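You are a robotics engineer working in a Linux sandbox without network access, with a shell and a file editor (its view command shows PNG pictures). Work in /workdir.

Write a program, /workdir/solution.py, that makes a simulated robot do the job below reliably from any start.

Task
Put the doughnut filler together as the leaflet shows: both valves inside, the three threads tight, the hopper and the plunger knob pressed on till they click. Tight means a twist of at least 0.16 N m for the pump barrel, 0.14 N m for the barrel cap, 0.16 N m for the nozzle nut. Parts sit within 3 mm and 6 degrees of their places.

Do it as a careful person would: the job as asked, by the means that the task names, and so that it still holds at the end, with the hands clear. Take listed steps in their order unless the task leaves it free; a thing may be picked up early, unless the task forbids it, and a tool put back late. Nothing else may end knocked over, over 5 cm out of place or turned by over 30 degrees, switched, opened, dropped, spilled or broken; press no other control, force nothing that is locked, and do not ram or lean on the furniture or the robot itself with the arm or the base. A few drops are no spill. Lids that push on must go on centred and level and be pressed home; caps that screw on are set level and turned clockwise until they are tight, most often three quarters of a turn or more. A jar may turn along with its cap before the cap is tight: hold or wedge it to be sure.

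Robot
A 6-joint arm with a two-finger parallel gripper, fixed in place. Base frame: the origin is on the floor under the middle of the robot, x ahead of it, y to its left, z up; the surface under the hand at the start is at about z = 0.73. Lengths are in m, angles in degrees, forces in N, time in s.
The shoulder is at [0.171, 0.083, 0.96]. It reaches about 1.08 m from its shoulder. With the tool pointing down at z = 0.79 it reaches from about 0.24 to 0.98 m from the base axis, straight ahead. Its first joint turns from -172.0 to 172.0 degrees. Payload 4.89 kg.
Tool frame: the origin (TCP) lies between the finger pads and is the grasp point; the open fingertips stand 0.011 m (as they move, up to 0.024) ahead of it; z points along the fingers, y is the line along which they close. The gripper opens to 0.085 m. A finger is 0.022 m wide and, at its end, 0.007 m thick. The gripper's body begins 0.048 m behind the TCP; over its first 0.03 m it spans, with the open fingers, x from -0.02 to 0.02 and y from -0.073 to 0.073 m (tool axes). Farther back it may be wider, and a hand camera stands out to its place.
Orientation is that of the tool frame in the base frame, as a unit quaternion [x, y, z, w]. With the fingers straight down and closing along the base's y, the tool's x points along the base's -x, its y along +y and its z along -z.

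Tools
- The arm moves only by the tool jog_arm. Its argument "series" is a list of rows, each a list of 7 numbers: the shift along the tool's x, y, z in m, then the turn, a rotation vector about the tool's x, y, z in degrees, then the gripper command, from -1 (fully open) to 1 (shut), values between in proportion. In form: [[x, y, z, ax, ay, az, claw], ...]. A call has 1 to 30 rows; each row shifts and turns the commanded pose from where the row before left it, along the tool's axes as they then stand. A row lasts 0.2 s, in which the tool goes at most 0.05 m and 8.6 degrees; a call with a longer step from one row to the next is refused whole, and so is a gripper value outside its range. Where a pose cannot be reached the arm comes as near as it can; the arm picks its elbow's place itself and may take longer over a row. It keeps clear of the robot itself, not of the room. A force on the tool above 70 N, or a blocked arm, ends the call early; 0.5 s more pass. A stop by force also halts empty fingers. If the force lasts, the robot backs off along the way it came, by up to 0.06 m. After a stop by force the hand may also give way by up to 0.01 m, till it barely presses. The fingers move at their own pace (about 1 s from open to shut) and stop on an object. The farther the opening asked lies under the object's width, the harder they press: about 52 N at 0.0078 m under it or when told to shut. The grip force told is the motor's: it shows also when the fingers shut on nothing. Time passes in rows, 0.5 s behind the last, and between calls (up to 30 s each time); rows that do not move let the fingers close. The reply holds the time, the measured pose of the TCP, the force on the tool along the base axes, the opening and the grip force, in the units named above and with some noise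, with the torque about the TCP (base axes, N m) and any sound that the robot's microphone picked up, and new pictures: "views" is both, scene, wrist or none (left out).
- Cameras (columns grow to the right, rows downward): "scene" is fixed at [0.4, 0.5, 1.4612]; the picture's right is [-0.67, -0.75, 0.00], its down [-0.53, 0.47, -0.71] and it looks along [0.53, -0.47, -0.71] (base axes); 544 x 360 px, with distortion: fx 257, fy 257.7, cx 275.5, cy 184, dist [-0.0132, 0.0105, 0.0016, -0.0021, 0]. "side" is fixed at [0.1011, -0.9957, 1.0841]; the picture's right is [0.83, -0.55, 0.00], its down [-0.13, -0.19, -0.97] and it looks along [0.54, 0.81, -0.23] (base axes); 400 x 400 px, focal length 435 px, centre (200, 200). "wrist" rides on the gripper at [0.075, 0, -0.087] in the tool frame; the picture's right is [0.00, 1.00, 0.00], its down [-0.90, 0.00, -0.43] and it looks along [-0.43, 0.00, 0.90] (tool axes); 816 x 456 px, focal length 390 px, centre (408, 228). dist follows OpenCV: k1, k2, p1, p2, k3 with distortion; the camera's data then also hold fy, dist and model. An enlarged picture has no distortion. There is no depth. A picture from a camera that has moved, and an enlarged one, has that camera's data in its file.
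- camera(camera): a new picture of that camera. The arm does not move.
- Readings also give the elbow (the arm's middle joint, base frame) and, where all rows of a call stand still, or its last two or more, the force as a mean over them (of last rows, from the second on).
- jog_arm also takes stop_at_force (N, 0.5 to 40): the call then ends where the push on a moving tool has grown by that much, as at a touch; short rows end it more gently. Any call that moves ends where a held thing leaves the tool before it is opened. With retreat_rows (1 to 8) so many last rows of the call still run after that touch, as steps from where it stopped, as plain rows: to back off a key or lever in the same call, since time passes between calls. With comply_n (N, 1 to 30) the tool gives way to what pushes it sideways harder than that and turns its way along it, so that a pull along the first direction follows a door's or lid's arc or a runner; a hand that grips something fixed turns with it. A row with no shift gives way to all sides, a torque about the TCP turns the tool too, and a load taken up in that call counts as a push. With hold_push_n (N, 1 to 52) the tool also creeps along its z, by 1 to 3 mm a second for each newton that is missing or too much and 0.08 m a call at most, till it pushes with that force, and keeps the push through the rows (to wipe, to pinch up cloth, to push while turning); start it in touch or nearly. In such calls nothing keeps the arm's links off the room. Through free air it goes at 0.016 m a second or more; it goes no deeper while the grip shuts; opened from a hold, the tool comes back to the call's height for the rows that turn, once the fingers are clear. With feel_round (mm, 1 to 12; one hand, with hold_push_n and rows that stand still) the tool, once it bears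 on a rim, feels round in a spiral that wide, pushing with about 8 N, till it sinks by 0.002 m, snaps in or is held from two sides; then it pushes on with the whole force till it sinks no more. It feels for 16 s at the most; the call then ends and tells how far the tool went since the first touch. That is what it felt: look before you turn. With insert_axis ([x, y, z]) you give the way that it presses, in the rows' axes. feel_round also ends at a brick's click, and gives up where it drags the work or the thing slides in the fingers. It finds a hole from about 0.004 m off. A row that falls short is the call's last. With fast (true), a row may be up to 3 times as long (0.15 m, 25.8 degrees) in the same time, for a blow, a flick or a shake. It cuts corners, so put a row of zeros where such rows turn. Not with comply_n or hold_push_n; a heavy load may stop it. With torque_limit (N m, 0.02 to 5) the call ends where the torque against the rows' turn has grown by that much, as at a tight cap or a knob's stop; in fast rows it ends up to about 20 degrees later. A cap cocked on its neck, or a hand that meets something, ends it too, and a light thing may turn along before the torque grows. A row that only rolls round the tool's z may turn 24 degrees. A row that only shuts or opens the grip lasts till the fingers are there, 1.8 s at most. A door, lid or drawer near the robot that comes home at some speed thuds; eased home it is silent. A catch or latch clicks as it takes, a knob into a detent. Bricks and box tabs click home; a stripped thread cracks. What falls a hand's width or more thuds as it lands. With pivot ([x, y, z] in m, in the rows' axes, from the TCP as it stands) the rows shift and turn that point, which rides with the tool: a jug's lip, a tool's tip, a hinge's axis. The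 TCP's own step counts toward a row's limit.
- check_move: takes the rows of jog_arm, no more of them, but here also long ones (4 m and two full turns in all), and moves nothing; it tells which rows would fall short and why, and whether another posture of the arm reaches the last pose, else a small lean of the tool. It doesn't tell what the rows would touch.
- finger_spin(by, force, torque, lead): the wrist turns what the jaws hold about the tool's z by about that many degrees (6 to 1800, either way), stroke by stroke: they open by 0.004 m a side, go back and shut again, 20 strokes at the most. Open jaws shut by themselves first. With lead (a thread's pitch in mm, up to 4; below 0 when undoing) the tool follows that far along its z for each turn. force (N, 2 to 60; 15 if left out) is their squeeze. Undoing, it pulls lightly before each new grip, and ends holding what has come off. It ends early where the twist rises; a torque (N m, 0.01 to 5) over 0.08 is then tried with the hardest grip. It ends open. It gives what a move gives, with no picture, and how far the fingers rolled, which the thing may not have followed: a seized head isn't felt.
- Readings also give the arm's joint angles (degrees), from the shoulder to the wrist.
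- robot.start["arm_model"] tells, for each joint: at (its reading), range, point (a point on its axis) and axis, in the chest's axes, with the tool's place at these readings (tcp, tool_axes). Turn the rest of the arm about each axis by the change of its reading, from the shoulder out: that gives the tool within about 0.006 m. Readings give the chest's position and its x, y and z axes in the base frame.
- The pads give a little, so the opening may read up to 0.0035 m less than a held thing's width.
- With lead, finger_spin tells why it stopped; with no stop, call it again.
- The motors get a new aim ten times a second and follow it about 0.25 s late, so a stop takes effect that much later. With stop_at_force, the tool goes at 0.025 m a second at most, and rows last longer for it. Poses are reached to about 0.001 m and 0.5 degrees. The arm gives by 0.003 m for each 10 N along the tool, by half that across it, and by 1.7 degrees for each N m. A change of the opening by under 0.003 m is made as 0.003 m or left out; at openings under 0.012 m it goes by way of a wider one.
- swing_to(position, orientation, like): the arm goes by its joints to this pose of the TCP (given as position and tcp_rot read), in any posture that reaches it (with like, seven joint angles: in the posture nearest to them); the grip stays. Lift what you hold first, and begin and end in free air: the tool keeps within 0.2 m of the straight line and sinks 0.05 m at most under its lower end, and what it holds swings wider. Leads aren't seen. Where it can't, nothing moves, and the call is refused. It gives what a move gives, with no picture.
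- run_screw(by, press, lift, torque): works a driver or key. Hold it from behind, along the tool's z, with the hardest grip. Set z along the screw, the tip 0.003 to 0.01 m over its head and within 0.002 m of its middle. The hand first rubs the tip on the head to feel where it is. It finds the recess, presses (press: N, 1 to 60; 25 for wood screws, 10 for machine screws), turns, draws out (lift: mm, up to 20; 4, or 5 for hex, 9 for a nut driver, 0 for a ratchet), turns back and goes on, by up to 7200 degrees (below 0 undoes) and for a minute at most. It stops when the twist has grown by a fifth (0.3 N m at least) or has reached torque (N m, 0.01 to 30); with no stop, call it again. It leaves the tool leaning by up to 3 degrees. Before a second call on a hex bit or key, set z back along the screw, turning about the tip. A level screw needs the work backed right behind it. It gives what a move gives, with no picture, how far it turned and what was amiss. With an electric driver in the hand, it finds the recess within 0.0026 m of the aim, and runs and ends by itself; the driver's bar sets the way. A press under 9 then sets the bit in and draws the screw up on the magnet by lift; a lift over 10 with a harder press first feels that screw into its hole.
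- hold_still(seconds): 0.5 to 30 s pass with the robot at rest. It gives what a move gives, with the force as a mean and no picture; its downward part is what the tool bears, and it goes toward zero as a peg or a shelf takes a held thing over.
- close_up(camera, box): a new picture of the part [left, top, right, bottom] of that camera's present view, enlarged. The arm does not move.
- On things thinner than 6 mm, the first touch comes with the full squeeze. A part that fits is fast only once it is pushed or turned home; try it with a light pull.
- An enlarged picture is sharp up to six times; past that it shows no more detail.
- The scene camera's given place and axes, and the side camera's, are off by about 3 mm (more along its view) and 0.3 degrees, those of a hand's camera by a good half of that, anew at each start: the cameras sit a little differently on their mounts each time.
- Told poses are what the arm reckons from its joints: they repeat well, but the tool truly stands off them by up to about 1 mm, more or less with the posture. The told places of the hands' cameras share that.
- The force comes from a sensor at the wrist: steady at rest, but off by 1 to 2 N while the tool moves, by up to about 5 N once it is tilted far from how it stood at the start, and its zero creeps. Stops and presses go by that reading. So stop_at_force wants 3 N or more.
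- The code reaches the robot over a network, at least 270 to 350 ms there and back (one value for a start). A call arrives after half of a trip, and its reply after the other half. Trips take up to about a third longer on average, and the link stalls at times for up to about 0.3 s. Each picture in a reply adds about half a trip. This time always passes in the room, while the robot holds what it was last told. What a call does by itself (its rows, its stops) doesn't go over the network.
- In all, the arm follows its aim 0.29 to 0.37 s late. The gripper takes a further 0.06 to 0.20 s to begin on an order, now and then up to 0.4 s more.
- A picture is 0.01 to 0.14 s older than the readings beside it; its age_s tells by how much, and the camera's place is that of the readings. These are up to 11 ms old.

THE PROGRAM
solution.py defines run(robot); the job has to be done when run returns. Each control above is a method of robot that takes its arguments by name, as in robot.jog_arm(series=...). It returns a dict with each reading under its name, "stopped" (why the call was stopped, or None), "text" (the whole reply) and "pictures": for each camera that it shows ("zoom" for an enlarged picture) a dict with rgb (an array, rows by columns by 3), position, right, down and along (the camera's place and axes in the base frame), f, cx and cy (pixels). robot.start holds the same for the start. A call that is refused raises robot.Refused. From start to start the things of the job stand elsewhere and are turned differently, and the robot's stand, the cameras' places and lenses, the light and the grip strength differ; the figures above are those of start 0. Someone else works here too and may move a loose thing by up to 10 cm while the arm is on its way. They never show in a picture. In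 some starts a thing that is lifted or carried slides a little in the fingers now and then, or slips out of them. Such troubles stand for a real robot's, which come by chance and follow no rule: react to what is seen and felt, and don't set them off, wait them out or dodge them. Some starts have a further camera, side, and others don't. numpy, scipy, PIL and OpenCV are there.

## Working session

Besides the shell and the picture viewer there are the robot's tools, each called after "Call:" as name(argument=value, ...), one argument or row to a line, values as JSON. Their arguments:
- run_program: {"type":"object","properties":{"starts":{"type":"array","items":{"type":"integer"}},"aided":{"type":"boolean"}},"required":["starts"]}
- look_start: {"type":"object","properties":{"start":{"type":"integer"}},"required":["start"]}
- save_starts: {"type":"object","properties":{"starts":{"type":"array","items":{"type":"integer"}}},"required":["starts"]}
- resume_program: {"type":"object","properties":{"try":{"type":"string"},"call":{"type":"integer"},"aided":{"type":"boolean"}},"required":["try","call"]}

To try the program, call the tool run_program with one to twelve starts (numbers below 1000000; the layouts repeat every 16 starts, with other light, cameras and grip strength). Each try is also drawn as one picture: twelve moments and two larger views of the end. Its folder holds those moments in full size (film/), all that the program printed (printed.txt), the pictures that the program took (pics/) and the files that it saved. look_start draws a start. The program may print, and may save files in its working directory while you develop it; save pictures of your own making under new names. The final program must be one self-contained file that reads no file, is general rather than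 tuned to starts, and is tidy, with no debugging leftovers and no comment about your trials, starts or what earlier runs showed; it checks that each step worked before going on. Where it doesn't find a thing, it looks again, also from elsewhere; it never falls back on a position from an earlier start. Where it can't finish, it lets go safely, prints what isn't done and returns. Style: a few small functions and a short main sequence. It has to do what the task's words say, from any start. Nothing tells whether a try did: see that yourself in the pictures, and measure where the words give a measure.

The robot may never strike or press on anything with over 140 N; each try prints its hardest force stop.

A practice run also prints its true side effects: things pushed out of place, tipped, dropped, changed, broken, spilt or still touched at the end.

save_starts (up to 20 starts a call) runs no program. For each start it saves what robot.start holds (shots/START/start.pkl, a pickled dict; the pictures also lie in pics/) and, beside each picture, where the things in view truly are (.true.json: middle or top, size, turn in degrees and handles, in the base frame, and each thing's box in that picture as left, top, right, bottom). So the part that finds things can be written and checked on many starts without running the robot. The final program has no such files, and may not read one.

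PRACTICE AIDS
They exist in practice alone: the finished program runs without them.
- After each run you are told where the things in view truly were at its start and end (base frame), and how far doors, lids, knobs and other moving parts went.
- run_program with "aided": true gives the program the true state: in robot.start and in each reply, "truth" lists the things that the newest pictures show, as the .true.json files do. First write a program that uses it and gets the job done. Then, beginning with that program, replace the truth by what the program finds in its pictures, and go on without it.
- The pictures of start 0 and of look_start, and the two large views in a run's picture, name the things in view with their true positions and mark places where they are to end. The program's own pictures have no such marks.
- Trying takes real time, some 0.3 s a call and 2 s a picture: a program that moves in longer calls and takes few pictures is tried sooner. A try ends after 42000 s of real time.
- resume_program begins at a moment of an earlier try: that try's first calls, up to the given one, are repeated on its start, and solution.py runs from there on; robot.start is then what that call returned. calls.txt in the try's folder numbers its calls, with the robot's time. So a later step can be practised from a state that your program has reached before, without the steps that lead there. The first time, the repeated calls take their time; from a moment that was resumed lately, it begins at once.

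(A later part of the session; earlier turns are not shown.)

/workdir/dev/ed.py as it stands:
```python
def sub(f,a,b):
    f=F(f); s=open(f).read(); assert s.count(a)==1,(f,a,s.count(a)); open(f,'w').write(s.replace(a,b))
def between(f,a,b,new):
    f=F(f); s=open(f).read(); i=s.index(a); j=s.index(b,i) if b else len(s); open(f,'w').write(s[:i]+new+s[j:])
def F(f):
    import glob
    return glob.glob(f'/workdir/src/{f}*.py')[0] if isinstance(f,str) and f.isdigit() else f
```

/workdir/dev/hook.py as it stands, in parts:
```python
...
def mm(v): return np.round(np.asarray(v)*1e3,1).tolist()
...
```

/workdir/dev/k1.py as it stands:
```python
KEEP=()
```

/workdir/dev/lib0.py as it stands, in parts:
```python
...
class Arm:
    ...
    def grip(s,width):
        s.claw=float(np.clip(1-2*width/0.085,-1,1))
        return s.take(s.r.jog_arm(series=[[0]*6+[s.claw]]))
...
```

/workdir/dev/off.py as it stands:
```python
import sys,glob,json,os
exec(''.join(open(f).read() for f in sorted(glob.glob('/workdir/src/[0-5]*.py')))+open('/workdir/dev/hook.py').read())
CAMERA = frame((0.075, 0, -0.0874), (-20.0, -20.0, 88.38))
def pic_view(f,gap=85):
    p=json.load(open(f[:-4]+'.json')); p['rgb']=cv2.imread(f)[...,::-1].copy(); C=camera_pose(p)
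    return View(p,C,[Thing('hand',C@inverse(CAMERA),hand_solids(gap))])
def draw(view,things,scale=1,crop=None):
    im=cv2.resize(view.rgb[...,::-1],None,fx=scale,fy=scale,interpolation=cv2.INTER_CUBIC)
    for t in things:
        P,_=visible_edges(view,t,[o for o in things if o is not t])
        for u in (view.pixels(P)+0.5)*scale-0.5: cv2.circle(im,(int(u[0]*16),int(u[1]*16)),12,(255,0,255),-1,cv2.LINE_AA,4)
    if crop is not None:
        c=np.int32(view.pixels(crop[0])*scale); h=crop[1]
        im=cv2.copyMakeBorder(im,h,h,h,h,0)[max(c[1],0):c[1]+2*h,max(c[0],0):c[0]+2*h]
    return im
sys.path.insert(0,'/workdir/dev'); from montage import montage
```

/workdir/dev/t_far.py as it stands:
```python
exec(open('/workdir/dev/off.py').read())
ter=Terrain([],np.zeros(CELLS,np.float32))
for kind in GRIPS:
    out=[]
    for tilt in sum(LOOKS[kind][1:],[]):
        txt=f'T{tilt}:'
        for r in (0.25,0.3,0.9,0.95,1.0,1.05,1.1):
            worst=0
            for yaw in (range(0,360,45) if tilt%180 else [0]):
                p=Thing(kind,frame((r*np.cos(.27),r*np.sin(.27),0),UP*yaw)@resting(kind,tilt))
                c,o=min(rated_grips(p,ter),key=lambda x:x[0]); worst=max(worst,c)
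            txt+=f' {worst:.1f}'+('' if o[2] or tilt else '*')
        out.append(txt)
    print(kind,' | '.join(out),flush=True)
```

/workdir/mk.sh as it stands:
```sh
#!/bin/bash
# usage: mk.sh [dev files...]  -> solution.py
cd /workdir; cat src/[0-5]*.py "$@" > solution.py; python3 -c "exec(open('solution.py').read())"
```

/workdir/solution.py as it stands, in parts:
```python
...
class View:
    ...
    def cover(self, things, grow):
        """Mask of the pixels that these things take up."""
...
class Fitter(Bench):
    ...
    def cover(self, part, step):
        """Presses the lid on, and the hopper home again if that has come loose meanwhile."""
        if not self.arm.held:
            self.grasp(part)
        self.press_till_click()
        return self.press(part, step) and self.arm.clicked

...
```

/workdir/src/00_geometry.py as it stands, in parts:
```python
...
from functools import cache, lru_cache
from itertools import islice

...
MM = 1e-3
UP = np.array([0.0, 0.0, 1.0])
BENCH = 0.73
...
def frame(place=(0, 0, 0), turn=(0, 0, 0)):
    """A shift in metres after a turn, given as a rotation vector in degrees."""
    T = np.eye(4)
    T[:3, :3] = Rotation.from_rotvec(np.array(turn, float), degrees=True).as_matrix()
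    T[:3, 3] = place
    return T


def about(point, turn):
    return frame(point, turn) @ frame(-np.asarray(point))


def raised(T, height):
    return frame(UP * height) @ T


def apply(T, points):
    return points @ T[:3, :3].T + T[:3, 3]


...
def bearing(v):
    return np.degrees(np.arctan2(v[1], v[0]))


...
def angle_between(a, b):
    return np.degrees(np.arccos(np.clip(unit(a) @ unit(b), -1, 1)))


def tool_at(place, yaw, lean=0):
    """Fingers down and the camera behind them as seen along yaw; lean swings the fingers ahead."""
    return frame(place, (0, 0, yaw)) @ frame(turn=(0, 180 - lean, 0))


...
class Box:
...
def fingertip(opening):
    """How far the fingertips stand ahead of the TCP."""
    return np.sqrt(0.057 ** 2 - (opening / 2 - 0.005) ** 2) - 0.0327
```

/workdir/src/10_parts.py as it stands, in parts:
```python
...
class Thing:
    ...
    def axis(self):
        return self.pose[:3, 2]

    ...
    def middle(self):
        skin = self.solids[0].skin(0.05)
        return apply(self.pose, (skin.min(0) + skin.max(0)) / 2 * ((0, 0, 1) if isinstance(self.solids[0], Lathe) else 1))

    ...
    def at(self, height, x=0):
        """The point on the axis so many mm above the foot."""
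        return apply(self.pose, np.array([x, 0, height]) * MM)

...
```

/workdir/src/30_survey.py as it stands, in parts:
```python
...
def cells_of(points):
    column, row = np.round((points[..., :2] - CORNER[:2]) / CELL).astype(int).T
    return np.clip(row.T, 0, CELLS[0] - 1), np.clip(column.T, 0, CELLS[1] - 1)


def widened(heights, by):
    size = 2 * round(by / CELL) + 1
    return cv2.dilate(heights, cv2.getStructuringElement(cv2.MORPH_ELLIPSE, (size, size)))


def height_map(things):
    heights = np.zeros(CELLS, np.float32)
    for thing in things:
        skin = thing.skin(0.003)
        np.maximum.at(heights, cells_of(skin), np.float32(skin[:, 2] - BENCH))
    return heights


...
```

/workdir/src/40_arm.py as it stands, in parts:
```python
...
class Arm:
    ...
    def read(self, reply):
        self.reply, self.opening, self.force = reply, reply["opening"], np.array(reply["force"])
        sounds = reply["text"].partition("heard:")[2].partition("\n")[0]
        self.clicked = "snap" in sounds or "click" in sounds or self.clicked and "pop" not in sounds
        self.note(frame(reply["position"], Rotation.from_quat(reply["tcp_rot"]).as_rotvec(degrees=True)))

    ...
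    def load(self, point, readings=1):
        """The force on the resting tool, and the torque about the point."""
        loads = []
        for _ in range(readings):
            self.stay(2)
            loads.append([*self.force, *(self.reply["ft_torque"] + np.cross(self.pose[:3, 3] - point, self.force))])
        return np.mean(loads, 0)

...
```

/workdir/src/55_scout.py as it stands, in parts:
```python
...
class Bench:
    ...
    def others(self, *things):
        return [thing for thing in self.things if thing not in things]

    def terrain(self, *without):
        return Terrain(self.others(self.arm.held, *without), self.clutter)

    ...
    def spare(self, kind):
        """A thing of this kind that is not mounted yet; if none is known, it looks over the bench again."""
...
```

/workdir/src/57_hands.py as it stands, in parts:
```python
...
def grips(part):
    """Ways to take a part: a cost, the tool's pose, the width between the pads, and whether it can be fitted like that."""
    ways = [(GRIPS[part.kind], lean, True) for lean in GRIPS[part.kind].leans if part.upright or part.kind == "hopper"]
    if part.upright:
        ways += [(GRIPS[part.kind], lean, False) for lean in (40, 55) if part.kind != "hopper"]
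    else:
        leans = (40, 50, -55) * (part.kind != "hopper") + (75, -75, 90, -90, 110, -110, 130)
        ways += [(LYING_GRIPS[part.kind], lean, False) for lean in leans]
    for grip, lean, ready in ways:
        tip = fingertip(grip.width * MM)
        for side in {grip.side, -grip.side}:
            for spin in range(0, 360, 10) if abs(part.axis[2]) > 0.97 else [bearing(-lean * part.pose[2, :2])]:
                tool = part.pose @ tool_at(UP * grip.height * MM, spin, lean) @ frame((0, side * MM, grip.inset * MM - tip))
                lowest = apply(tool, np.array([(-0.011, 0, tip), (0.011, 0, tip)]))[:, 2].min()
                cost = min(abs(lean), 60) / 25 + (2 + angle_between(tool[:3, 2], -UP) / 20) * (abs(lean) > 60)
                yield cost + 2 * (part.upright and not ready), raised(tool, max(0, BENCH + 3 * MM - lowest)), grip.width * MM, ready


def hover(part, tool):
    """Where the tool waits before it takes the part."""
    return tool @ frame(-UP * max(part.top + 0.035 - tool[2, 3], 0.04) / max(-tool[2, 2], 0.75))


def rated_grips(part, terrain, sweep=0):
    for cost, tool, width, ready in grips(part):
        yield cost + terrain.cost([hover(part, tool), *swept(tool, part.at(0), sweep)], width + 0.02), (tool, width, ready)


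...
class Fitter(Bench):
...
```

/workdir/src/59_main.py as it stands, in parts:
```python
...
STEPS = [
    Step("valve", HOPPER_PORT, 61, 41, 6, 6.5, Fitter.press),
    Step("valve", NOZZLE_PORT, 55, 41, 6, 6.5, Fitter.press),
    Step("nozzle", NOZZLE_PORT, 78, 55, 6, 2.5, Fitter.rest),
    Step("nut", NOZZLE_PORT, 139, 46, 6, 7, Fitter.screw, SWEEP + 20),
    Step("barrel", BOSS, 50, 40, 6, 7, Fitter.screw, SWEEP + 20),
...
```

```bash
cd /workdir && grep -A22 "STATE 7" runs/020_start111/log.txt | cut -c1-200; ls runs/020_start111 | grep -v '^o' ; ls runs/020_start111/o*spring*
```

```text
STATE 7 time 1816.1
   fit#74 spring grasp 0.05 moved [2.3, 0.9, 0.0] 0.0 tilt 0.0 z 0.0
  !! grasp the spring is not where it was
   fit#74 base check 0.58 moved [-0.1, -0.2, -0.0] 0.0 tilt 0.1 z -0.1
   fit#75 spring check 0.21 moved [1.5, 0.7, 1.5] 0.6 tilt 0.5 z 122.4
CHECK spring False -120.9 tilt 0.0 t1845 z200.4 F[-0.3, -0.6, 0.7] w85.1/0
  find spring 0.57 ([992.9, 275.5, 745.0], 0.0) 4
   fit#76 spring confirm 0.57 moved [-0.1, 0.6, 0.0] 0.0 tilt 0.0 z 0.0
  !! grasp there is no room to take the spring
   fit#76 base check 0.56 moved [0.0, 0.0, -0.0] 0.0 tilt 0.1 z -0.1
   fit#77 spring check 0.21 moved [1.2, 0.8, 1.7] 0.5 tilt 0.5 z 122.5
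CHECK spring False -120.9 tilt 0.0 t1923 z201.4 F[-0.4, -1.0, 1.3] w85.1/0
  find spring 0.6 ([993.0, 275.3, 745.0], 0.0) 4
   fit#78 spring confirm 0.59 moved [-0.2, -0.0, -0.0] 0.0 tilt 0.0 z -0.0
  !! grasp there is no room to take the spring
   fit#78 base check 0.58 moved [0.0, 0.0, 0.0] 0.0 tilt 0.1 z -0.1
   fit#79 spring check 0.24 moved [1.4, 1.0, 2.0] 0.2 tilt 0.2 z 122.9
CHECK spring False -120.9 tilt 0.0 t2002 z201.1 F[-0.1, -0.7, 0.7] w85.1/0
  find spring 0.63 ([992.9, 275.4, 745.0], 0.0) 4
   fit#80 spring confirm 0.55 moved [-0.2, 0.8, -0.0] 0.0 tilt 0.0 z -0.0
  !! grasp there is no room to take the spring
   fit#80 base check 0.58 moved [0.2, -0.1, -0.0] 0.0 tilt 0.1 z -0.1
   fit#81 spring check 0.24 moved [1.4, 1.4, 0.2] 0.9 tilt 0.9 z 121.1
calls.txt
film
film.png
log.txt
pics
printed.txt
solution.py
state0.pkl
state1.pkl
state2.pkl
state3.pkl
state4.pkl
state5.pkl
state6.pkl
state7.pkl
runs/020_start111/o074_spring_grasp.jpg
runs/020_start111/o075_spring_check.jpg
runs/020_start111/o076_spring_confirm.jpg
runs/020_start111/o077_spring_check.jpg
runs/020_start111/o078_spring_confirm.jpg
runs/020_start111/o079_spring_check.jpg
runs/020_start111/o080_spring_confirm.jpg
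runs/020_start111/o081_spring_check.jpg
runs/020_start111/o082_spring_confirm.jpg
runs/020_start111/o083_spring_check.jpg
runs/020_start111/o084_spring_confirm.jpg
runs/020_start111/o085_spring_check.jpg
runs/020_start111/o086_spring_confirm.jpg
```

```bash
cd /workdir && cat > dev/t_state.py <<'EOF'
exec(open('/workdir/dev/off.py').read())
class FakeArm(Arm):
    def __init__(s): s.held=None; s.opening=0.085; s.pose=tool_at((0.4,0,1.1),0)
def fitter_from(path):
    S=pickle.load(open(path,'rb')); f=Fitter.__new__(Fitter); f.arm=FakeArm()
    f.things=[Thing(*t) for t in S['things']]; f.base=f.things[0]; f.mounted=[f.things[i] for i in S['mounted']]
    f.clutter,f.tint,f.surface=S['clutter'],S['tint'],S['surface']; return f
def show(f,name,marks=()):
    h=np.uint8(np.clip(height_map(f.things)/0.2,0,1)**.5*255); c=np.uint8(np.clip(f.clutter/0.2,0,1)**.5*255)
    im=np.dstack([np.uint8(f.surface*90),h,c]); im=cv2.resize(im,None,fx=2,fy=2,interpolation=cv2.INTER_NEAREST)
    for m in marks: r,cc=cells_of(np.array(m)); cv2.circle(im,(int(cc*2),int(r*2)),6,(255,255,255),1)
    cv2.imwrite(name,im[::-1])
if __name__=='__main__':
    f=fitter_from('runs/020_start111/state7.pkl'); p=f.spare('spring'); print(p.at(0)); p.pose=frame((0.993,0.2754,BENCH))
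    show(f,'tmp/s.png',[p.at(0)])
    print(sorted(c for c,_ in rated_grips(p,f.terrain(p)))[:3])
EOF
python3 dev/t_state.py
```

```text
[0.95717303 0.23604785 0.73000381]
[np.float64(5.509457896581016), np.float64(9.674947622982744), np.float64(11.880129272623353)]
```

View /workdir/tmp/s.png

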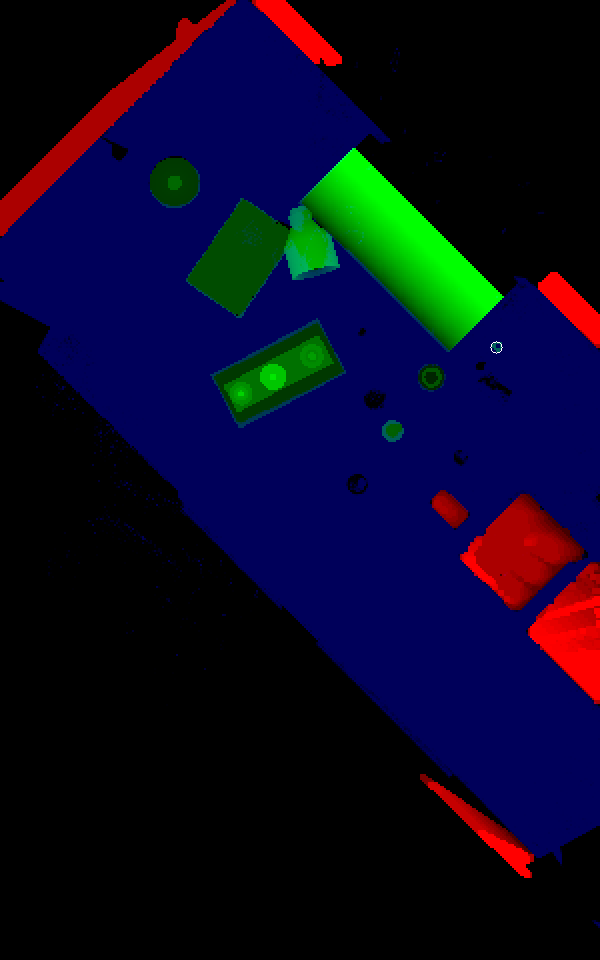

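View /workdir/runs/020_start111/o076_spring_confirm.jpg

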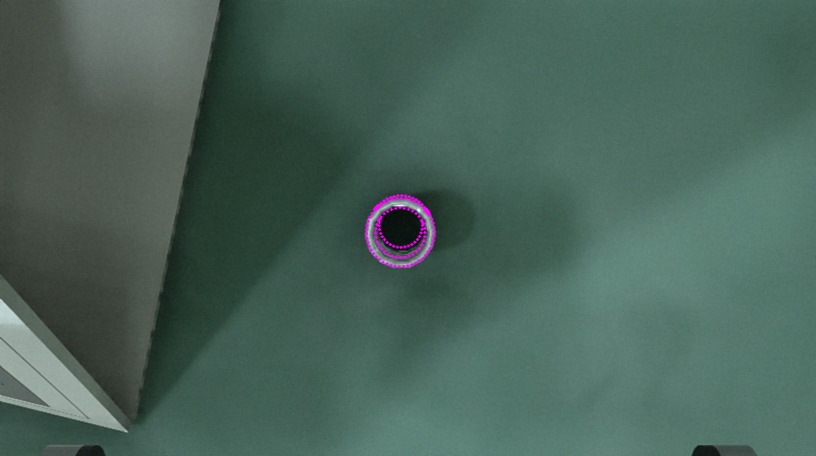

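```bash
cd /workdir && ls runs/01[89]_start*/state0.pkl runs/020*/state0.pkl | awk -F'start|/' '{print $3%16, $0}' | sort -n | awk '{printf "%s:%s ", $1,$2}'; cat > dev/t_moved.py <<'EOF'
import sys
N=int(sys.argv[1]); 
exec(open('/workdir/dev/t_state.py').read().split("if __name__")[0])
rng=np.random.default_rng(1); seen=set(); tot=bad=0
for d in sorted(glob.glob('runs/0[12][0-9]_start*/state0.pkl'),reverse=True):
    s=int(d.split('start')[1].split('/')[0])%16
    if s in seen: continue
    seen.add(s); f=fitter_from(d); out=[]
    for step in STEPS:
        part=next((t for t in f.others(*f.mounted) if t.kind==step.kind),None)
        if part is None: continue
        terrain=f.terrain(part); p0=part.pose; hm=np.maximum(height_map(f.others(part)),f.clutter); n=0
        if part.at(0)[2]<BENCH+0.002 or not part.upright:
          for _ in range(N*4):
            a=rng.uniform(0,360); part.pose=frame(apply(frame(turn=UP*a),np.array([rng.uniform(.03,.1),0,0])))@about(part.middle*0+p0[:3,3],UP*rng.uniform(-30,30))@p0
            foot=widened(height_map([part]),0.016)>0
            if hm[foot].max()>0 or f.surface[foot].mean()<0.7: continue
            c=min(c for c,_ in rated_grips(part,terrain)); tot+=1; n+=1
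            if c==np.inf: bad+=1; out.append(f'{part.kind}{mm(part.middle[:2])}')
            if n>=N: break
        part.pose=frame(f.base.at(step.seat,step.x)); f.mounted.append(part)
    print(s,d,out,flush=True)
print(bad,tot)
EOF
time python3 dev/t_moved.py 8
```

```text
0:runs/018_start64/state0.pkl 0:runs/019_start80/state0.pkl 1:runs/019_start81/state0.pkl 2:runs/018_start66/state0.pkl 3:runs/020_start99/state0.pkl 4:runs/020_start100/state0.pkl 5:runs/018_start69/state0.pkl 5:runs/020_start101/state0.pkl 6:runs/020_start102/state0.pkl 7:runs/019_start87/state0.pkl 8:runs/019_start88/state0.pkl 9:runs/020_start105/state0.pkl 10:runs/020_start106/state0.pkl 11:runs/018_start75/state0.pkl 11:runs/020_start107/state0.pkl 12:runs/019_start92/state0.pkl 13:runs/019_start93/state0.pkl 14:runs/020_start110/state0.pkl 15:runs/018_start79/state0.pkl 15:runs/020_start111/state0.pkl 3 runs/020_start99/state0.pkl []
15 runs/020_start111/state0.pkl ['barrel[1071.9, 154.9]', 'barrel[1030.5, 217.3]', 'barrel[989.9, 139.8]', 'spring[936.6, 265.3]', 'spring[970.3, 299.5]']
14 runs/020_start110/state0.pkl []
11 runs/020_start107/state0.pkl []
10 runs/020_start106/state0.pkl []
9 runs/020_start105/state0.pkl []
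6 runs/020_start102/state0.pkl ['hopper[971.3, 573.5]']
5 runs/020_start101/state0.pkl []
4 runs/020_start100/state0.pkl ['hopper[882.1, 528.2]', 'hopper[855.5, 519.1]']
13 runs/019_start93/state0.pkl []
12 runs/019_start92/state0.pkl ['barrel[985.1, -383.1]', 'barrel[850.3, -399.6]']
8 runs/019_start88/state0.pkl []
7 runs/019_start87/state0.pkl []
1 runs/019_start81/state0.pkl []
0 runs/019_start80/state0.pkl []
2 runs/018_start66/state0.pkl []
10 1173
real	2m26.447s
user	2m26.397s
sys	0m0.186s
```

```bash
cd /workdir && cat > /tmp/e.py <<'EOF'
exec(open('/workdir/dev/ed.py').read())
between('57','    for grip, lean, ready in ways:','def hover','''    for grip, lean, ready in ways:
        tip, overhead = fingertip(grip.width * MM), bearing(-lean * part.pose[2, :2])
        corners = Box((-11, 11), (-grip.width / 2 - 17, grip.width / 2 + 17), (0, tip / MM)).corners
        spins = [(spin, 0) for spin in range(0, 360, 10)] if abs(part.axis[2]) > 0.97 else [(overhead, 0), (overhead - 15, 2), (overhead + 15, 2)]
        for (spin, cost), side in product(spins, {grip.side, -grip.side}):
            tool = part.pose @ tool_at(UP * grip.height * MM, spin, lean) @ frame((0, side * MM, grip.inset * MM - tip))
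            cost += min(abs(lean), 60) / 25 + (2 + angle_between(tool[:3, 2], -UP) / 20) * (abs(lean) > 60)
            lift = max(0, BENCH + 3 * MM - apply(tool, corners)[:, 2].min())
            if lift < grip.inset * MM or spin == overhead:
                yield cost + 2 * (part.upright and not ready), raised(tool, lift), grip.width * MM, ready


''')
sub('00','from itertools import islice','from itertools import islice, product')
EOF
cp -r src tmp/src_ctx5; python3 /tmp/e.py && python3 dev/t_far.py && python3 dev/t_moved.py 8 | tail -17 | grep -v '\[\]'
```

```text
valve T0: 4.7* 1.9 0.0 0.4 1.1 2.6 5.2* | T103: inf inf 5.0 6.0 inf inf inf
nozzle T0: 2.5 1.8 0.1 0.4 1.1 2.7 5.1* | T99: inf 7.8 5.1 5.7 7.8 inf inf
nut T0: 2.2 1.2 1.4 1.6 1.9 2.5 5.3* | T90: 9.5 7.3 4.6 5.8 8.1 10.5 inf | T180: 6.9 6.9 inf inf inf inf inf
barrel T0: 2.4 1.8 0.1 0.5 1.1 2.7 5.1* | T90: 9.8 8.3 4.7 6.0 8.2 inf inf
piston T0: 1.9 1.4 0.4 0.6 1.2 2.8 4.9* | T94: inf 8.0 5.1 6.0 8.1 inf inf
cap T0: 4.7* 2.0 0.0 0.4 1.1 2.7 5.3* | T90: 9.5 7.3 4.6 5.8 8.1 10.5 inf | T180: 6.9 6.9 inf inf inf inf inf
spring T0: 4.7* 1.9 0.0 0.4 1.1 2.6 5.2* | T90: inf 7.3 4.5 5.8 8.2 inf inf
knob T0: 4.7* 1.9 0.0 0.4 1.1 2.7 5.2* | T64: inf 7.3 5.0 5.2 7.2 inf inf | T180: 6.9 6.9 inf inf inf inf inf
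hopper T0: 1.6 1.2 0.8 0.8 1.0 1.6 2.8 | T68: 6.5 5.5 4.8 5.3 7.6 9.3 inf | T84: 6.1 5.7 4.9 5.8 7.6 9.2 inf | T180: 6.9 6.9 7.5 7.6 7.6 7.8 8.3
lid T0: 4.7* 1.9 0.0 0.4 1.1 2.6 5.2* | T148: inf inf inf inf inf inf inf | T180: 6.9 6.9 inf inf inf inf inf
15 runs/020_start111/state0.pkl ['barrel[1071.9, 154.9]', 'spring[936.6, 265.3]', 'spring[970.3, 299.5]']
12 runs/019_start92/state0.pkl ['barrel[985.1, -383.1]']
4 1173
```

```bash
cd /workdir && cat > /tmp/e.py <<'EOF'
exec(open('/workdir/dev/ed.py').read())
between('57','    for grip, lean, ready in ways:','def hover','''    for grip, lean, ready in ways:
        tip = fingertip(grip.width * MM)
        corners = Box((-11, 11), (-grip.width / 2 - 17, grip.width / 2 + 17), (tip / MM, tip / MM)).corners
        spins, rolls = (range(0, 360, 10), [0]) if abs(part.axis[2]) > 0.97 else ([bearing(-lean * part.pose[2, :2])], (0, -15, 15))
        for spin, roll, side in product(spins, rolls, {grip.side, -grip.side}):
            tool = part.pose @ tool_at(UP * grip.height * MM, spin + roll, lean) @ frame((0, side * MM, grip.inset * MM - tip))
            cost = min(abs(lean), 60) / 25 + (2 + angle_between(tool[:3, 2], -UP) / 20) * (abs(lean) > 60)
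            lift = max(0, BENCH + 3 * MM - apply(tool, corners)[:, 2].min())
            if not roll or lift < grip.inset * MM / 2:
                yield cost + 2 * bool(roll or part.upright and not ready), raised(tool, lift), grip.width * MM, ready


''')
EOF
python3 /tmp/e.py && python3 dev/t_far.py && (python3 dev/t_moved.py 8 | tail -17 | grep -v '\[\]' &  python3 dev/t_plan.py 0 1 2 3 4 5 6 7 8 9 10 11 12 13 14 15; wait)
```

```text
valve T0: 4.7* 1.9 0.0 0.4 1.1 2.6 5.2* | T103: inf inf 5.0 6.0 inf inf inf
nozzle T0: 2.5 1.8 0.1 0.4 1.1 2.7 5.1* | T99: inf 7.8 5.1 5.7 7.8 inf inf
nut T0: 2.2 1.2 1.4 1.6 1.9 2.5 5.3* | T90: inf 7.4 4.6 5.9 8.1 inf inf | T180: 6.9 6.9 7.5 7.6 7.5 7.8 8.5
barrel T0: 2.4 1.8 0.1 0.5 1.1 2.7 5.1* | T90: inf 8.3 4.7 6.0 8.3 inf inf
piston T0: 1.9 1.4 0.4 0.6 1.2 2.8 4.9* | T94: inf 8.0 5.1 6.0 8.1 inf inf
cap T0: 4.7* 2.0 0.0 0.4 1.1 2.7 5.3* | T90: 9.5 7.3 4.6 5.8 8.1 10.5 inf | T180: 6.9 6.9 7.5 7.6 7.5 7.8 8.5
spring T0: 4.7* 1.9 0.0 0.4 1.1 2.6 5.2* | T90: inf 7.3 4.5 5.8 8.2 inf inf
knob T0: 4.7* 1.9 0.0 0.4 1.1 2.7 5.2* | T64: inf 7.3 5.0 5.2 7.2 inf inf | T180: 6.9 6.9 7.5 7.6 7.5 7.8 8.5
hopper T0: 1.6 1.2 0.8 0.8 1.0 1.6 2.8 | T68: 6.5 5.5 4.8 5.3 7.6 9.3 inf | T84: 6.1 5.7 4.9 5.8 7.6 9.2 inf | T180: 6.9 6.9 7.5 7.6 7.6 7.8 8.3
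lid T0: 4.7* 1.9 0.0 0.4 1.1 2.6 5.2* | T148: inf inf inf inf inf inf inf | T180: 6.9 6.9 7.5 7.6 7.6 7.8 8.4
0 nut L30/1.8>T0/0.1 | barr L40/2.3>T0/0.1(0.03) | cap L0/0.0>T0/1.7 | hopp L20/1.9>T0/0.0
1 nut L30/1.2>T0/0.1 | barr L40/1.6>T0/0.1(0.05) | hopp L35/2.9>T0/0.0
2 valv L10/0.8>T0/0.0 | nut L30/1.2>T0/0.1 | barr L110/5.6>T90/22.4(0.42) L40/1.6>T0/0.0(0.04) | hopp L20/0.8>T0/0.0
3 nut L30/1.2>T0/0.1 | barr L55/2.2>T0/0.0(0.04) | cap L10/0.9>T0/0.2 | hopp L20/0.8>T0/0.0
4 nut L30/1.8>T0/1.5 | barr L40/2.3>T0/0.3(0.06) | hopp L35/2.4>T0/0.0
5 hopp L75/4.8>T68/16.6(0.45) 19s | nut L30/1.2>T0/0.1 | barr L90/4.4>T90/22.6(0.09) L40/1.8>T0/0.2(0.04) | hopp L20/0.8>T0/0.0
6 nut L30/1.2>T0/0.5 | barr L90/4.4>T90/21.3(0.03) L40/1.6>T0/0.1(0.04) | pist L10/0.4>T0/0.0 | hopp L35/3.0>T0/0.0
7 nut L30/1.2>T0/0.1 | barr L50/2.0>T0/0.9(0.20) | cap L0/0.0>T0/1.1 | spri L20/1.7>T0/0.0 | hopp L20/0.8>T0/0.0
8 nut L30/1.3>T0/0.1 | barr L90/4.4>T90/22.1(0.05) L40/1.9>T0/0.0(0.04) | pist L10/0.4>T0/0.0 | hopp L20/0.8>T0/0.0
9 nut L30/1.2>T0/0.1 | barr L40/2.2>T0/0.0(0.04) | hopp L45/2.5>T0/0.0
10 nut L30/1.3>T0/0.1 | barr L90/4.4>T90/23.3(0.31) L40/1.8>T0/0.0(0.04) | cap L20/0.8>T0/0.2 | hopp L20/0.8>T0/0.0 | lid L10/0.9>T0/0.0
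11 nut L30/1.2>T0/0.1 | barr L40/2.3>T0/0.0(0.05) | pist L10/0.4>T0/0.0 | hopp L75/4.8>T68/16.3(0.17) L20/1.0>T0/0.0 18s
12 nut L30/1.2>T0/0.1 | barr L55/2.4>T0/1.3(0.38) | hopp L20/1.4>T0/0.0
13 nut L30/1.4>T0/0.1 | barr L55/3.6>T0/1.4(0.26) | hopp L20/1.4>T0/0.0
14 nut L30/1.2>T0/0.1 | barr L50/2.3>T0/0.1(0.07) | hopp L20/0.8>T0/0.0
15 nozz L10/0.4>T0/0.0 | nut L30/1.2>T0/0.1 | barr L55/2.4>T0/1.0(0.37) | spri L20/1.5>T0/0.0 | hopp L75/4.7>T68/16.8(0.38) L20/0.9>T0/0.0 17s
15 runs/020_start111/state0.pkl ['barrel[1071.9, 154.9]', 'barrel[1030.5, 217.3]', 'spring[936.6, 265.3]', 'spring[970.3, 299.5]']
12 runs/019_start92/state0.pkl ['barrel[985.1, -383.1]']
5 1173
```

```bash
cd /workdir && ./mk.sh dev/hook.py dev/dbg.py dev/k1.py && grep -c "" solution.py && grep -n "def cover\|dips = \|rolls" solution.py
```

```text
1365
276:    def cover(self, things, grow):
928:        spins, rolls = (range(0, 360, 10), [0]) if abs(part.axis[2]) > 0.97 else ([bearing(-lean * part.pose[2, :2])], (0, -15, 15))
929:        for spin, roll, side in product(spins, rolls, {grip.side, -grip.side}):
1138:        dips = [tool_at(rim - UP * 0.02, yaw) for yaw in range(0, 360, 10)]
1147:    def cover(self, part, step):
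```

Call:
run_program(
  starts=[112,113,114,115,116,117,118,119,127],
)

```text
start 112: the program ran to its end; ended at 1920 s after 1027 calls; force stops 0; side effects: none; picture: runs/023_start112/film.png
truly, at the start (base frame, m): filler base middle [0.576, -0.226, 0.76], turned -24.0 degrees; valve middle [0.779, 0.03, 0.748], turned 116.0 degrees; valve middle [0.687, -0.079, 0.748], turned 26.0 degrees; piston middle [0.734, -0.4, 0.791], turned -105.0 degrees; return spring middle [0.634, -0.546, 0.745], turned -73.0 degrees; filling nozzle middle [0.531, -0.548, 0.772], turned -78.0 degrees; hopper lid middle [0.434, 0.149, 0.747], turned -16.0 degrees; pump barrel middle [0.371, -0.397, 0.749], turned -177.0 degrees; barrel cap middle [0.768, -0.27, 0.738], turned 102.0 degrees; plunger knob middle [0.532, -0.378, 0.744], turned 149.0 degrees; nozzle nut middle [0.812, -0.461, 0.738], turned -2.0 degrees; hopper middle [0.666, 0.129, 0.776], turned 142.0 degrees; draining board middle [0.648, 0.04, 0.739], turned -90.0 degrees
truly, at the end (base frame, m): filler base middle [0.576, -0.225, 0.76], turned -24.0 degrees; valve middle [0.506, -0.195, 0.789], turned 86.0 degrees; valve middle [0.653, -0.26, 0.789], turned 6.0 degrees; piston middle [0.586, -0.23, 0.837], turned -105.0 degrees; return spring middle [0.587, -0.231, 0.866], turned -16.0 degrees; filling nozzle middle [0.653, -0.26, 0.827], turned -57.0 degrees; hopper lid middle [0.507, -0.195, 0.921], turned -57.0 degrees; pump barrel middle [0.587, -0.23, 0.808], turned -152.0 degrees; barrel cap middle [0.587, -0.23, 0.843], turned 118.0 degrees; plunger knob middle [0.586, -0.23, 0.898], turned 159.0 degrees; nozzle nut middle [0.653, -0.26, 0.784], turned 176.0 degrees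; hopper middle [0.507, -0.194, 0.846], turned 26.0 degrees; draining board middle [0.648, 0.04, 0.739], turned -90.0 degrees; piston holder middle [0.734, -0.4, 0.741], turned -105.0 degrees; leaflet middle [0.917, -0.168, 0.863], turned -91.0 degrees
lid: stopped in row 6: the held thing left the tool; the commanded pose is now the measured one

start 113: the program ran to its end; ended at 1888 s after 1044 calls; force stops 0; side effects: none; picture: runs/023_start113/film.png
truly, at the start (base frame, m): filler base middle [0.589, -0.117, 0.76], turned -6.0 degrees; valve middle [0.558, -0.23, 0.748], turned -6.0 degrees; valve middle [0.62, 0.262, 0.748], turned 168.0 degrees; piston middle [0.598, -0.506, 0.791], turned -80.0 degrees; return spring middle [0.382, -0.195, 0.745], turned 36.0 degrees; filling nozzle middle [0.479, -0.391, 0.772], turned 97.0 degrees; hopper lid middle [0.395, 0.131, 0.747], turned -122.0 degrees; pump barrel middle [0.491, -0.275, 0.749], turned -53.0 degrees; barrel cap middle [0.569, -0.368, 0.738], turned 145.0 degrees; plunger knob middle [0.627, -0.587, 0.744], turned -139.0 degrees; nozzle nut middle [0.501, -0.48, 0.738], turned -124.0 degrees; hopper middle [0.678, 0.148, 0.776], turned -160.0 degrees
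truly, at the end (base frame, m): filler base middle [0.589, -0.117, 0.76], turned -6.0 degrees; valve middle [0.514, -0.109, 0.789], turned 4.0 degrees; valve middle [0.673, -0.126, 0.789], turned -161.0 degrees; piston middle [0.601, -0.118, 0.838], turned -62.0 degrees; return spring middle [0.601, -0.119, 0.866], turned 56.0 degrees; filling nozzle middle [0.673, -0.126, 0.827], turned 148.0 degrees; hopper lid middle [0.513, -0.109, 0.921], turned -72.0 degrees; pump barrel middle [0.601, -0.118, 0.808], turned -145.0 degrees; barrel cap middle [0.601, -0.118, 0.843], turned -127.0 degrees; plunger knob middle [0.602, -0.118, 0.898], turned -149.0 degrees; nozzle nut middle [0.673, -0.126, 0.784], turned 34.0 degrees; hopper middle [0.514, -0.109, 0.846], turned 49.0 degrees; draining board middle [0.617, 0.056, 0.739], turned -86.0 degrees; leaflet middle [0.855, -0.236, 0.863], turned -85.0 degrees

start 114: the program ran to its end; ended at 2280 s after 1236 calls; force stops 0; side effects: none; picture: runs/023_start114/film.png
truly, at the start (base frame, m): filler base middle [0.579, -0.228, 0.76], turned -90.0 degrees; valve middle [0.392, 0.01, 0.748], turned 29.0 degrees; valve middle [0.349, -0.272, 0.748], turned -141.0 degrees; piston middle [0.604, -0.472, 0.791], turned -114.0 degrees; return spring middle [0.536, -0.427, 0.745], turned -17.0 degrees; filling nozzle middle [0.624, -0.548, 0.772], turned 135.0 degrees; hopper lid middle [0.417, 0.131, 0.747], turned -74.0 degrees; pump barrel middle [0.712, -0.604, 0.749], turned 18.0 degrees; barrel cap middle [0.452, -0.468, 0.738], turned 174.0 degrees; plunger knob middle [0.681, -0.344, 0.744], turned -8.0 degrees; nozzle nut middle [0.408, -0.337, 0.738], turned 144.0 degrees; hopper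 middle [0.648, -0.005, 0.802], turned -86.0 degrees; draining board middle [0.604, -0.021, 0.739], turned -86.0 degrees
truly, at the end (base frame, m): filler base middle [0.578, -0.227, 0.76], turned -90.0 degrees; valve middle [0.579, -0.311, 0.789], turned 3.0 degrees; valve middle [0.579, -0.152, 0.789], turned -111.0 degrees; piston middle [0.578, -0.239, 0.837], turned -107.0 degrees; return spring middle [0.578, -0.24, 0.866], turned -7.0 degrees; filling nozzle middle [0.578, -0.311, 0.827], turned 144.0 degrees; hopper lid middle [0.578, -0.151, 0.921], turned -105.0 degrees; pump barrel middle [0.578, -0.239, 0.808], turned -143.0 degrees; barrel cap middle [0.578, -0.239, 0.843], turned -98.0 degrees; plunger knob middle [0.578, -0.239, 0.898], turned 23.0 degrees; nozzle nut middle [0.578, -0.311, 0.784], turned -119.0 degrees; hopper middle [0.578, -0.151, 0.846], turned -110.0 degrees; draining board middle [0.604, -0.02, 0.739], turned -86.0 degrees; leaflet middle [0.855, -0.301, 0.863], turned -93.0 degrees; piston holder middle [0.604, -0.472, 0.741], turned -114.0 degrees
valve: stopped in row 6: the held thing left the tool; the commanded pose is now the measured one

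start 115: the program ran to its end; ended at 2041 s after 1139 calls; force stops 0; side effects: none; picture: runs/023_start115/film.png
truly, at the start (base frame, m): filler base middle [0.571, -0.112, 0.76], turned -87.0 degrees; valve middle [0.53, 0.404, 0.748], turned 141.0 degrees; valve middle [0.459, -0.108, 0.748], turned 112.0 degrees; piston middle [0.641, -0.298, 0.791], turned -107.0 degrees; return spring middle [0.535, -0.311, 0.745], turned 46.0 degrees; filling nozzle middle [0.783, -0.35, 0.772], turned -167.0 degrees; hopper lid middle [0.666, 0.305, 0.747], turned -106.0 degrees; pump barrel middle [0.508, -0.421, 0.749], turned 149.0 degrees; barrel cap middle [0.387, -0.039, 0.738], turned 39.0 degrees; plunger knob middle [0.687, -0.017, 0.744], turned 180.0 degrees; nozzle nut middle [0.408, -0.213, 0.738], turned -92.0 degrees; hopper middle [0.636, 0.155, 0.802], turned -82.0 degrees; piston holder middle [0.641, -0.298, 0.741], turned -107.0 degrees; order ticket middle [0.548, -0.518, 0.769], turned -90.0 degrees
truly, at the end (base frame, m): filler base middle [0.571, -0.112, 0.76], turned -87.0 degrees; valve middle [0.576, -0.195, 0.789], turned 81.0 degrees; valve middle [0.566, -0.036, 0.789], turned 123.0 degrees; piston middle [0.571, -0.123, 0.837], turned -98.0 degrees; return spring middle [0.572, -0.123, 0.866], turned 67.0 degrees; filling nozzle middle [0.576, -0.195, 0.827], turned -131.0 degrees; hopper lid middle [0.566, -0.036, 0.921], turned -146.0 degrees; pump barrel middle [0.571, -0.124, 0.808], turned 86.0 degrees; barrel cap middle [0.571, -0.124, 0.843], turned 118.0 degrees; plunger knob middle [0.571, -0.123, 0.898], turned 159.0 degrees; nozzle nut middle [0.576, -0.195, 0.784], turned -6.0 degrees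; hopper middle [0.566, -0.036, 0.846], turned -124.0 degrees; draining board middle [0.593, 0.136, 0.739], turned -82.0 degrees; leaflet middle [0.855, -0.073, 0.863], turned -88.0 degrees; piston holder middle [0.641, -0.298, 0.741], turned -107.0 degrees
cap: the cap is not where it was

start 116: the program ran to its end; ended at 2462 s after 1296 calls; force stops 0; side effects: none; picture: runs/023_start116/film.png
truly, at the start (base frame, m): filler base middle [0.706, 0.179, 0.76], turned 1.0 degrees; valve middle [0.562, 0.496, 0.748], turned 148.0 degrees; valve middle [0.513, 0.227, 0.748], turned -25.0 degrees; piston middle [0.756, 0.012, 0.791], turned -104.0 degrees; return spring middle [0.767, -0.148, 0.745], turned 63.0 degrees; filling nozzle middle [0.79, -0.088, 0.772], turned 175.0 degrees; hopper lid middle [0.454, 0.526, 0.747], turned 29.0 degrees; pump barrel middle [0.447, -0.058, 0.749], turned 100.0 degrees; barrel cap middle [0.586, 0.052, 0.738], turned 161.0 degrees; plunger knob middle [0.828, 0.059, 0.744], turned -172.0 degrees; nozzle nut middle [0.663, 0.02, 0.738], turned 91.0 degrees; hopper middle [0.79, 0.513, 0.775], turned 166.0 degrees; piston holder middle [0.756, 0.012, 0.741], turned -104.0 degrees; draining board middle [0.725, 0.402, 0.739], turned -76.0 degrees
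truly, at the end (base frame, m): filler base middle [0.706, 0.179, 0.76], turned 1.0 degrees; valve middle [0.79, 0.182, 0.789], turned 127.0 degrees; valve middle [0.63, 0.178, 0.789], turned -35.0 degrees; piston middle [0.717, 0.18, 0.837], turned -94.0 degrees; return spring middle [0.718, 0.179, 0.866], turned 79.0 degrees; filling nozzle middle [0.789, 0.182, 0.827], turned -166.0 degrees; hopper lid middle [0.63, 0.177, 0.921], turned -8.0 degrees; pump barrel middle [0.718, 0.18, 0.808], turned -130.0 degrees; barrel cap middle [0.718, 0.18, 0.843], turned -104.0 degrees; plunger knob middle [0.717, 0.18, 0.898], turned -162.0 degrees; nozzle nut middle [0.789, 0.181, 0.784], turned -78.0 degrees; hopper middle [0.63, 0.177, 0.846], turned 89.0 degrees; piston holder middle [0.756, 0.012, 0.741], turned -104.0 degrees; draining board middle [0.725, 0.402, 0.739], turned -76.0 degrees; leaflet middle [0.967, 0.215, 0.863], turned -90.0 degrees
valve: the valve is not where it was
lid: stopped in row 7: the held thing left the tool; the commanded pose is now the measured one

start 117: the program ran to its end; ended at 2705 s after 1406 calls; force stops 0; side effects: none; picture: runs/023_start117/film.png
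truly, at the start (base frame, m): filler base middle [0.578, -0.185, 0.76], turned -90.0 degrees; valve middle [0.401, -0.106, 0.748], turned 109.0 degrees; valve middle [0.762, 0.111, 0.748], turned -167.0 degrees; piston middle [0.636, -0.45, 0.791], turned -69.0 degrees; return spring middle [0.545, -0.369, 0.745], turned 165.0 degrees; filling nozzle middle [0.721, -0.44, 0.772], turned -171.0 degrees; hopper lid middle [0.73, 0.29, 0.747], turned -71.0 degrees; pump barrel middle [0.453, -0.191, 0.749], turned 135.0 degrees; barrel cap middle [0.48, -0.419, 0.738], turned -150.0 degrees; plunger knob middle [0.56, -0.473, 0.744], turned 102.0 degrees; nozzle nut middle [0.663, -0.353, 0.738], turned -61.0 degrees; hopper middle [0.704, -0.168, 0.77], turned -2.0 degrees; draining board middle [0.598, 0.04, 0.739], turned -90.0 degrees; leaflet middle [0.867, -0.185, 0.863], turned -90.0 degrees
truly, at the end (base frame, m): filler base middle [0.578, -0.185, 0.76], turned -90.0 degrees; valve middle [0.578, -0.109, 0.789], turned 51.0 degrees; valve middle [0.579, -0.269, 0.789], turned 161.0 degrees; piston middle [0.578, -0.196, 0.837], turned -50.0 degrees; return spring middle [0.578, -0.198, 0.866], turned 179.0 degrees; filling nozzle middle [0.578, -0.268, 0.827], turned -173.0 degrees; hopper lid middle [0.578, -0.108, 0.921], turned -109.0 degrees; pump barrel middle [0.578, -0.197, 0.808], turned -158.0 degrees; barrel cap middle [0.578, -0.197, 0.843], turned -61.0 degrees; plunger knob middle [0.578, -0.196, 0.898], turned 122.0 degrees; nozzle nut middle [0.578, -0.269, 0.784], turned -141.0 degrees; hopper middle [0.578, -0.109, 0.846], turned 30.0 degrees; draining board middle [0.598, 0.04, 0.739], turned -90.0 degrees; leaflet middle [0.867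, -0.185, 0.863], turned -90.0 degrees
valve: the valve is not where it was
valve: the valve is not where it was
valve: stopped in row 10: the held thing left the tool; the commanded pose is now the measured one
hopper: the hopper does not go in

start 118: the program ran to its end; ended at 1927 s after 1055 calls; force stops 0; side effects: none; picture: runs/023_start118/film.png
truly, at the start (base frame, m): filler base middle [0.735, 0.111, 0.76], turned 78.0 degrees; valve middle [0.571, 0.139, 0.748], turned 47.0 degrees; valve middle [0.615, 0.189, 0.748], turned -71.0 degrees; piston middle [0.926, -0.032, 0.791], turned -123.0 degrees; return spring middle [0.887, 0.073, 0.745], turned 60.0 degrees; filling nozzle middle [0.752, -0.125, 0.772], turned 139.0 degrees; hopper lid middle [0.677, 0.561, 0.747], turned 145.0 degrees; pump barrel middle [0.578, 0.022, 0.749], turned -8.0 degrees; barrel cap middle [0.879, -0.151, 0.738], turned -116.0 degrees; plunger knob middle [0.542, 0.237, 0.744], turned -51.0 degrees; nozzle nut middle [0.63, -0.106, 0.738], turned 19.0 degrees; hopper middle [0.882, 0.573, 0.77], turned -78.0 degrees; draining board middle [0.748, 0.39, 0.739], turned -90.0 degrees
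truly, at the end (base frame, m): filler base middle [0.734, 0.111, 0.76], turned 78.0 degrees; valve middle [0.752, 0.193, 0.789], turned 47.0 degrees; valve middle [0.719, 0.038, 0.789], turned -91.0 degrees; piston middle [0.736, 0.123, 0.837], turned -114.0 degrees; return spring middle [0.738, 0.123, 0.866], turned 60.0 degrees; filling nozzle middle [0.752, 0.194, 0.827], turned 168.0 degrees; hopper lid middle [0.718, 0.037, 0.921], turned 105.0 degrees; pump barrel middle [0.737, 0.123, 0.808], turned -140.0 degrees; barrel cap middle [0.737, 0.123, 0.843], turned -26.0 degrees; plunger knob middle [0.736, 0.123, 0.898], turned -61.0 degrees; nozzle nut middle [0.752, 0.194, 0.784], turned 106.0 degrees; hopper middle [0.719, 0.037, 0.846], turned 78.0 degrees; piston holder middle [0.926, -0.032, 0.741], turned -123.0 degrees; leaflet middle [1.021, 0.245, 0.863], turned -91.0 degrees; order ticket middle [0.698, -0.268, 0.769], turned -90.0 degrees; ticket holder middle [0.698, -0.268, 0.742], turned -90.0 degrees

start 119: the program ran to its end; ended at 1947 s after 1036 calls; force stops 0; side effects: none; picture: runs/023_start119/film.png
truly, at the start (base frame, m): filler base middle [0.579, 0.139, 0.76], turned 93.0 degrees; valve middle [0.683, 0.126, 0.748], turned 96.0 degrees; valve middle [0.65, 0.587, 0.748], turned -20.0 degrees; piston middle [0.71, -0.039, 0.791], turned -98.0 degrees; return spring middle [0.329, 0.013, 0.745], turned -136.0 degrees; filling nozzle middle [0.704, 0.258, 0.772], turned -166.0 degrees; hopper lid middle [0.415, 0.648, 0.747], turned 7.0 degrees; pump barrel middle [0.415, 0.089, 0.749], turned 30.0 degrees; barrel cap middle [0.383, 0.33, 0.738], turned 28.0 degrees; plunger knob middle [0.615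, -0.119, 0.744], turned -79.0 degrees; nozzle nut middle [0.535, -0.083, 0.738], turned -6.0 degrees; hopper middle [0.672, 0.38, 0.802], turned -101.0 degrees; draining board middle [0.626, 0.376, 0.739], turned -101.0 degrees
truly, at the end (base frame, m): filler base middle [0.579, 0.14, 0.76], turned 93.0 degrees; valve middle [0.584, 0.064, 0.789], turned 86.0 degrees; valve middle [0.575, 0.224, 0.789], turned -50.0 degrees; piston middle [0.578, 0.152, 0.837], turned -78.0 degrees; return spring middle [0.578, 0.152, 0.866], turned -7.0 degrees; filling nozzle middle [0.574, 0.224, 0.827], turned -127.0 degrees; hopper lid middle [0.582, 0.064, 0.921], turned -53.0 degrees; pump barrel middle [0.578, 0.152, 0.808], turned -128.0 degrees; barrel cap middle [0.578, 0.152, 0.843], turned 83.0 degrees; plunger knob middle [0.578, 0.152, 0.898], turned -50.0 degrees; nozzle nut middle [0.574, 0.223, 0.784], turned 112.0 degrees; hopper middle [0.583, 0.064, 0.846], turned -127.0 degrees; piston holder middle [0.71, -0.039, 0.741], turned -98.0 degrees; leaflet middle [0.866, 0.184, 0.863], turned -92.0 degrees; order ticket middle [0.548, -0.218, 0.769], turned -90.0 degrees; draining board middle [0.626, 0.377, 0.739], turned -100.0 degrees

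start 127: the program ran to its end; ended at 3455 s after 1711 calls; force stops 0; side effects: none; picture: runs/023_start127/film.png
truly, at the start (base frame, m): filler base middle [0.555, 0.22, 0.76], turned -152.0 degrees; valve middle [0.496, 0.492, 0.752], turned -94.0 degrees; valve middle [0.72, 0.303, 0.748], turned -46.0 degrees; piston middle [0.86, 0.214, 0.791], turned -31.0 degrees; return spring middle [0.956, 0.236, 0.745], turned 23.0 degrees; filling nozzle middle [0.918, 0.053, 0.772], turned -86.0 degrees; hopper lid middle [0.348, 0.602, 0.747], turned 43.0 degrees; pump barrel middle [0.979, 0.185, 0.749], turned -127.0 degrees; barrel cap middle [0.746, 0.169, 0.738], turned 130.0 degrees; plunger knob middle [0.782, 0.107, 0.744], turned 8.0 degrees; nozzle nut middle [0.711, 0.0, 0.738], turned 153.0 degrees; hopper middle [0.611, 0.488, 0.775], turned 15.0 degrees
truly, at the end (base frame, m): filler base middle [0.555, 0.22, 0.76], turned -152.0 degrees; valve middle [0.482, 0.181, 0.789], turned -119.0 degrees; valve middle [0.623, 0.256, 0.789], turned -46.0 degrees; piston middle [0.545, 0.215, 0.838], turned -31.0 degrees; return spring middle [0.546, 0.215, 0.866], turned -37.0 degrees; filling nozzle middle [0.482, 0.181, 0.827], turned -66.0 degrees; hopper lid middle [0.348, 0.602, 0.747], turned 43.0 degrees; pump barrel middle [0.545, 0.215, 0.808], turned -60.0 degrees; barrel cap middle [0.545, 0.215, 0.843], turned -162.0 degrees; plunger knob middle [0.695, -0.035, 0.745], turned 19.0 degrees; nozzle nut middle [0.481, 0.181, 0.784], turned -108.0 degrees; hopper middle [0.611, 0.487, 0.775], turned 15.0 degrees; order ticket middle [0.895, -0.05, 0.769], turned -45.0 degrees; ticket holder middle [0.895, -0.05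, 0.742], turned -45.0 degrees; sealed chocolate doughnut middle [0.956, -0.149, 0.77], turned -45.0 degrees; piston holder middle [0.86, 0.214, 0.741], turned -31.0 degrees
cap: the cap is not where it was
knob: stopped in row 5: the held thing left the tool; the commanded pose is now the measured one
knob: stopped in row 6: the held thing left the tool; the commanded pose is now the measured one
knob: the knob cannot be stood up
knob: the knob cannot be stood up
knob: the knob cannot be stood up
knob: stopped in row 5: the held thing left the tool; the commanded pose is now the measured one
Stopped: the knob could not be fitted. Not done: knob, hopper, lid
```

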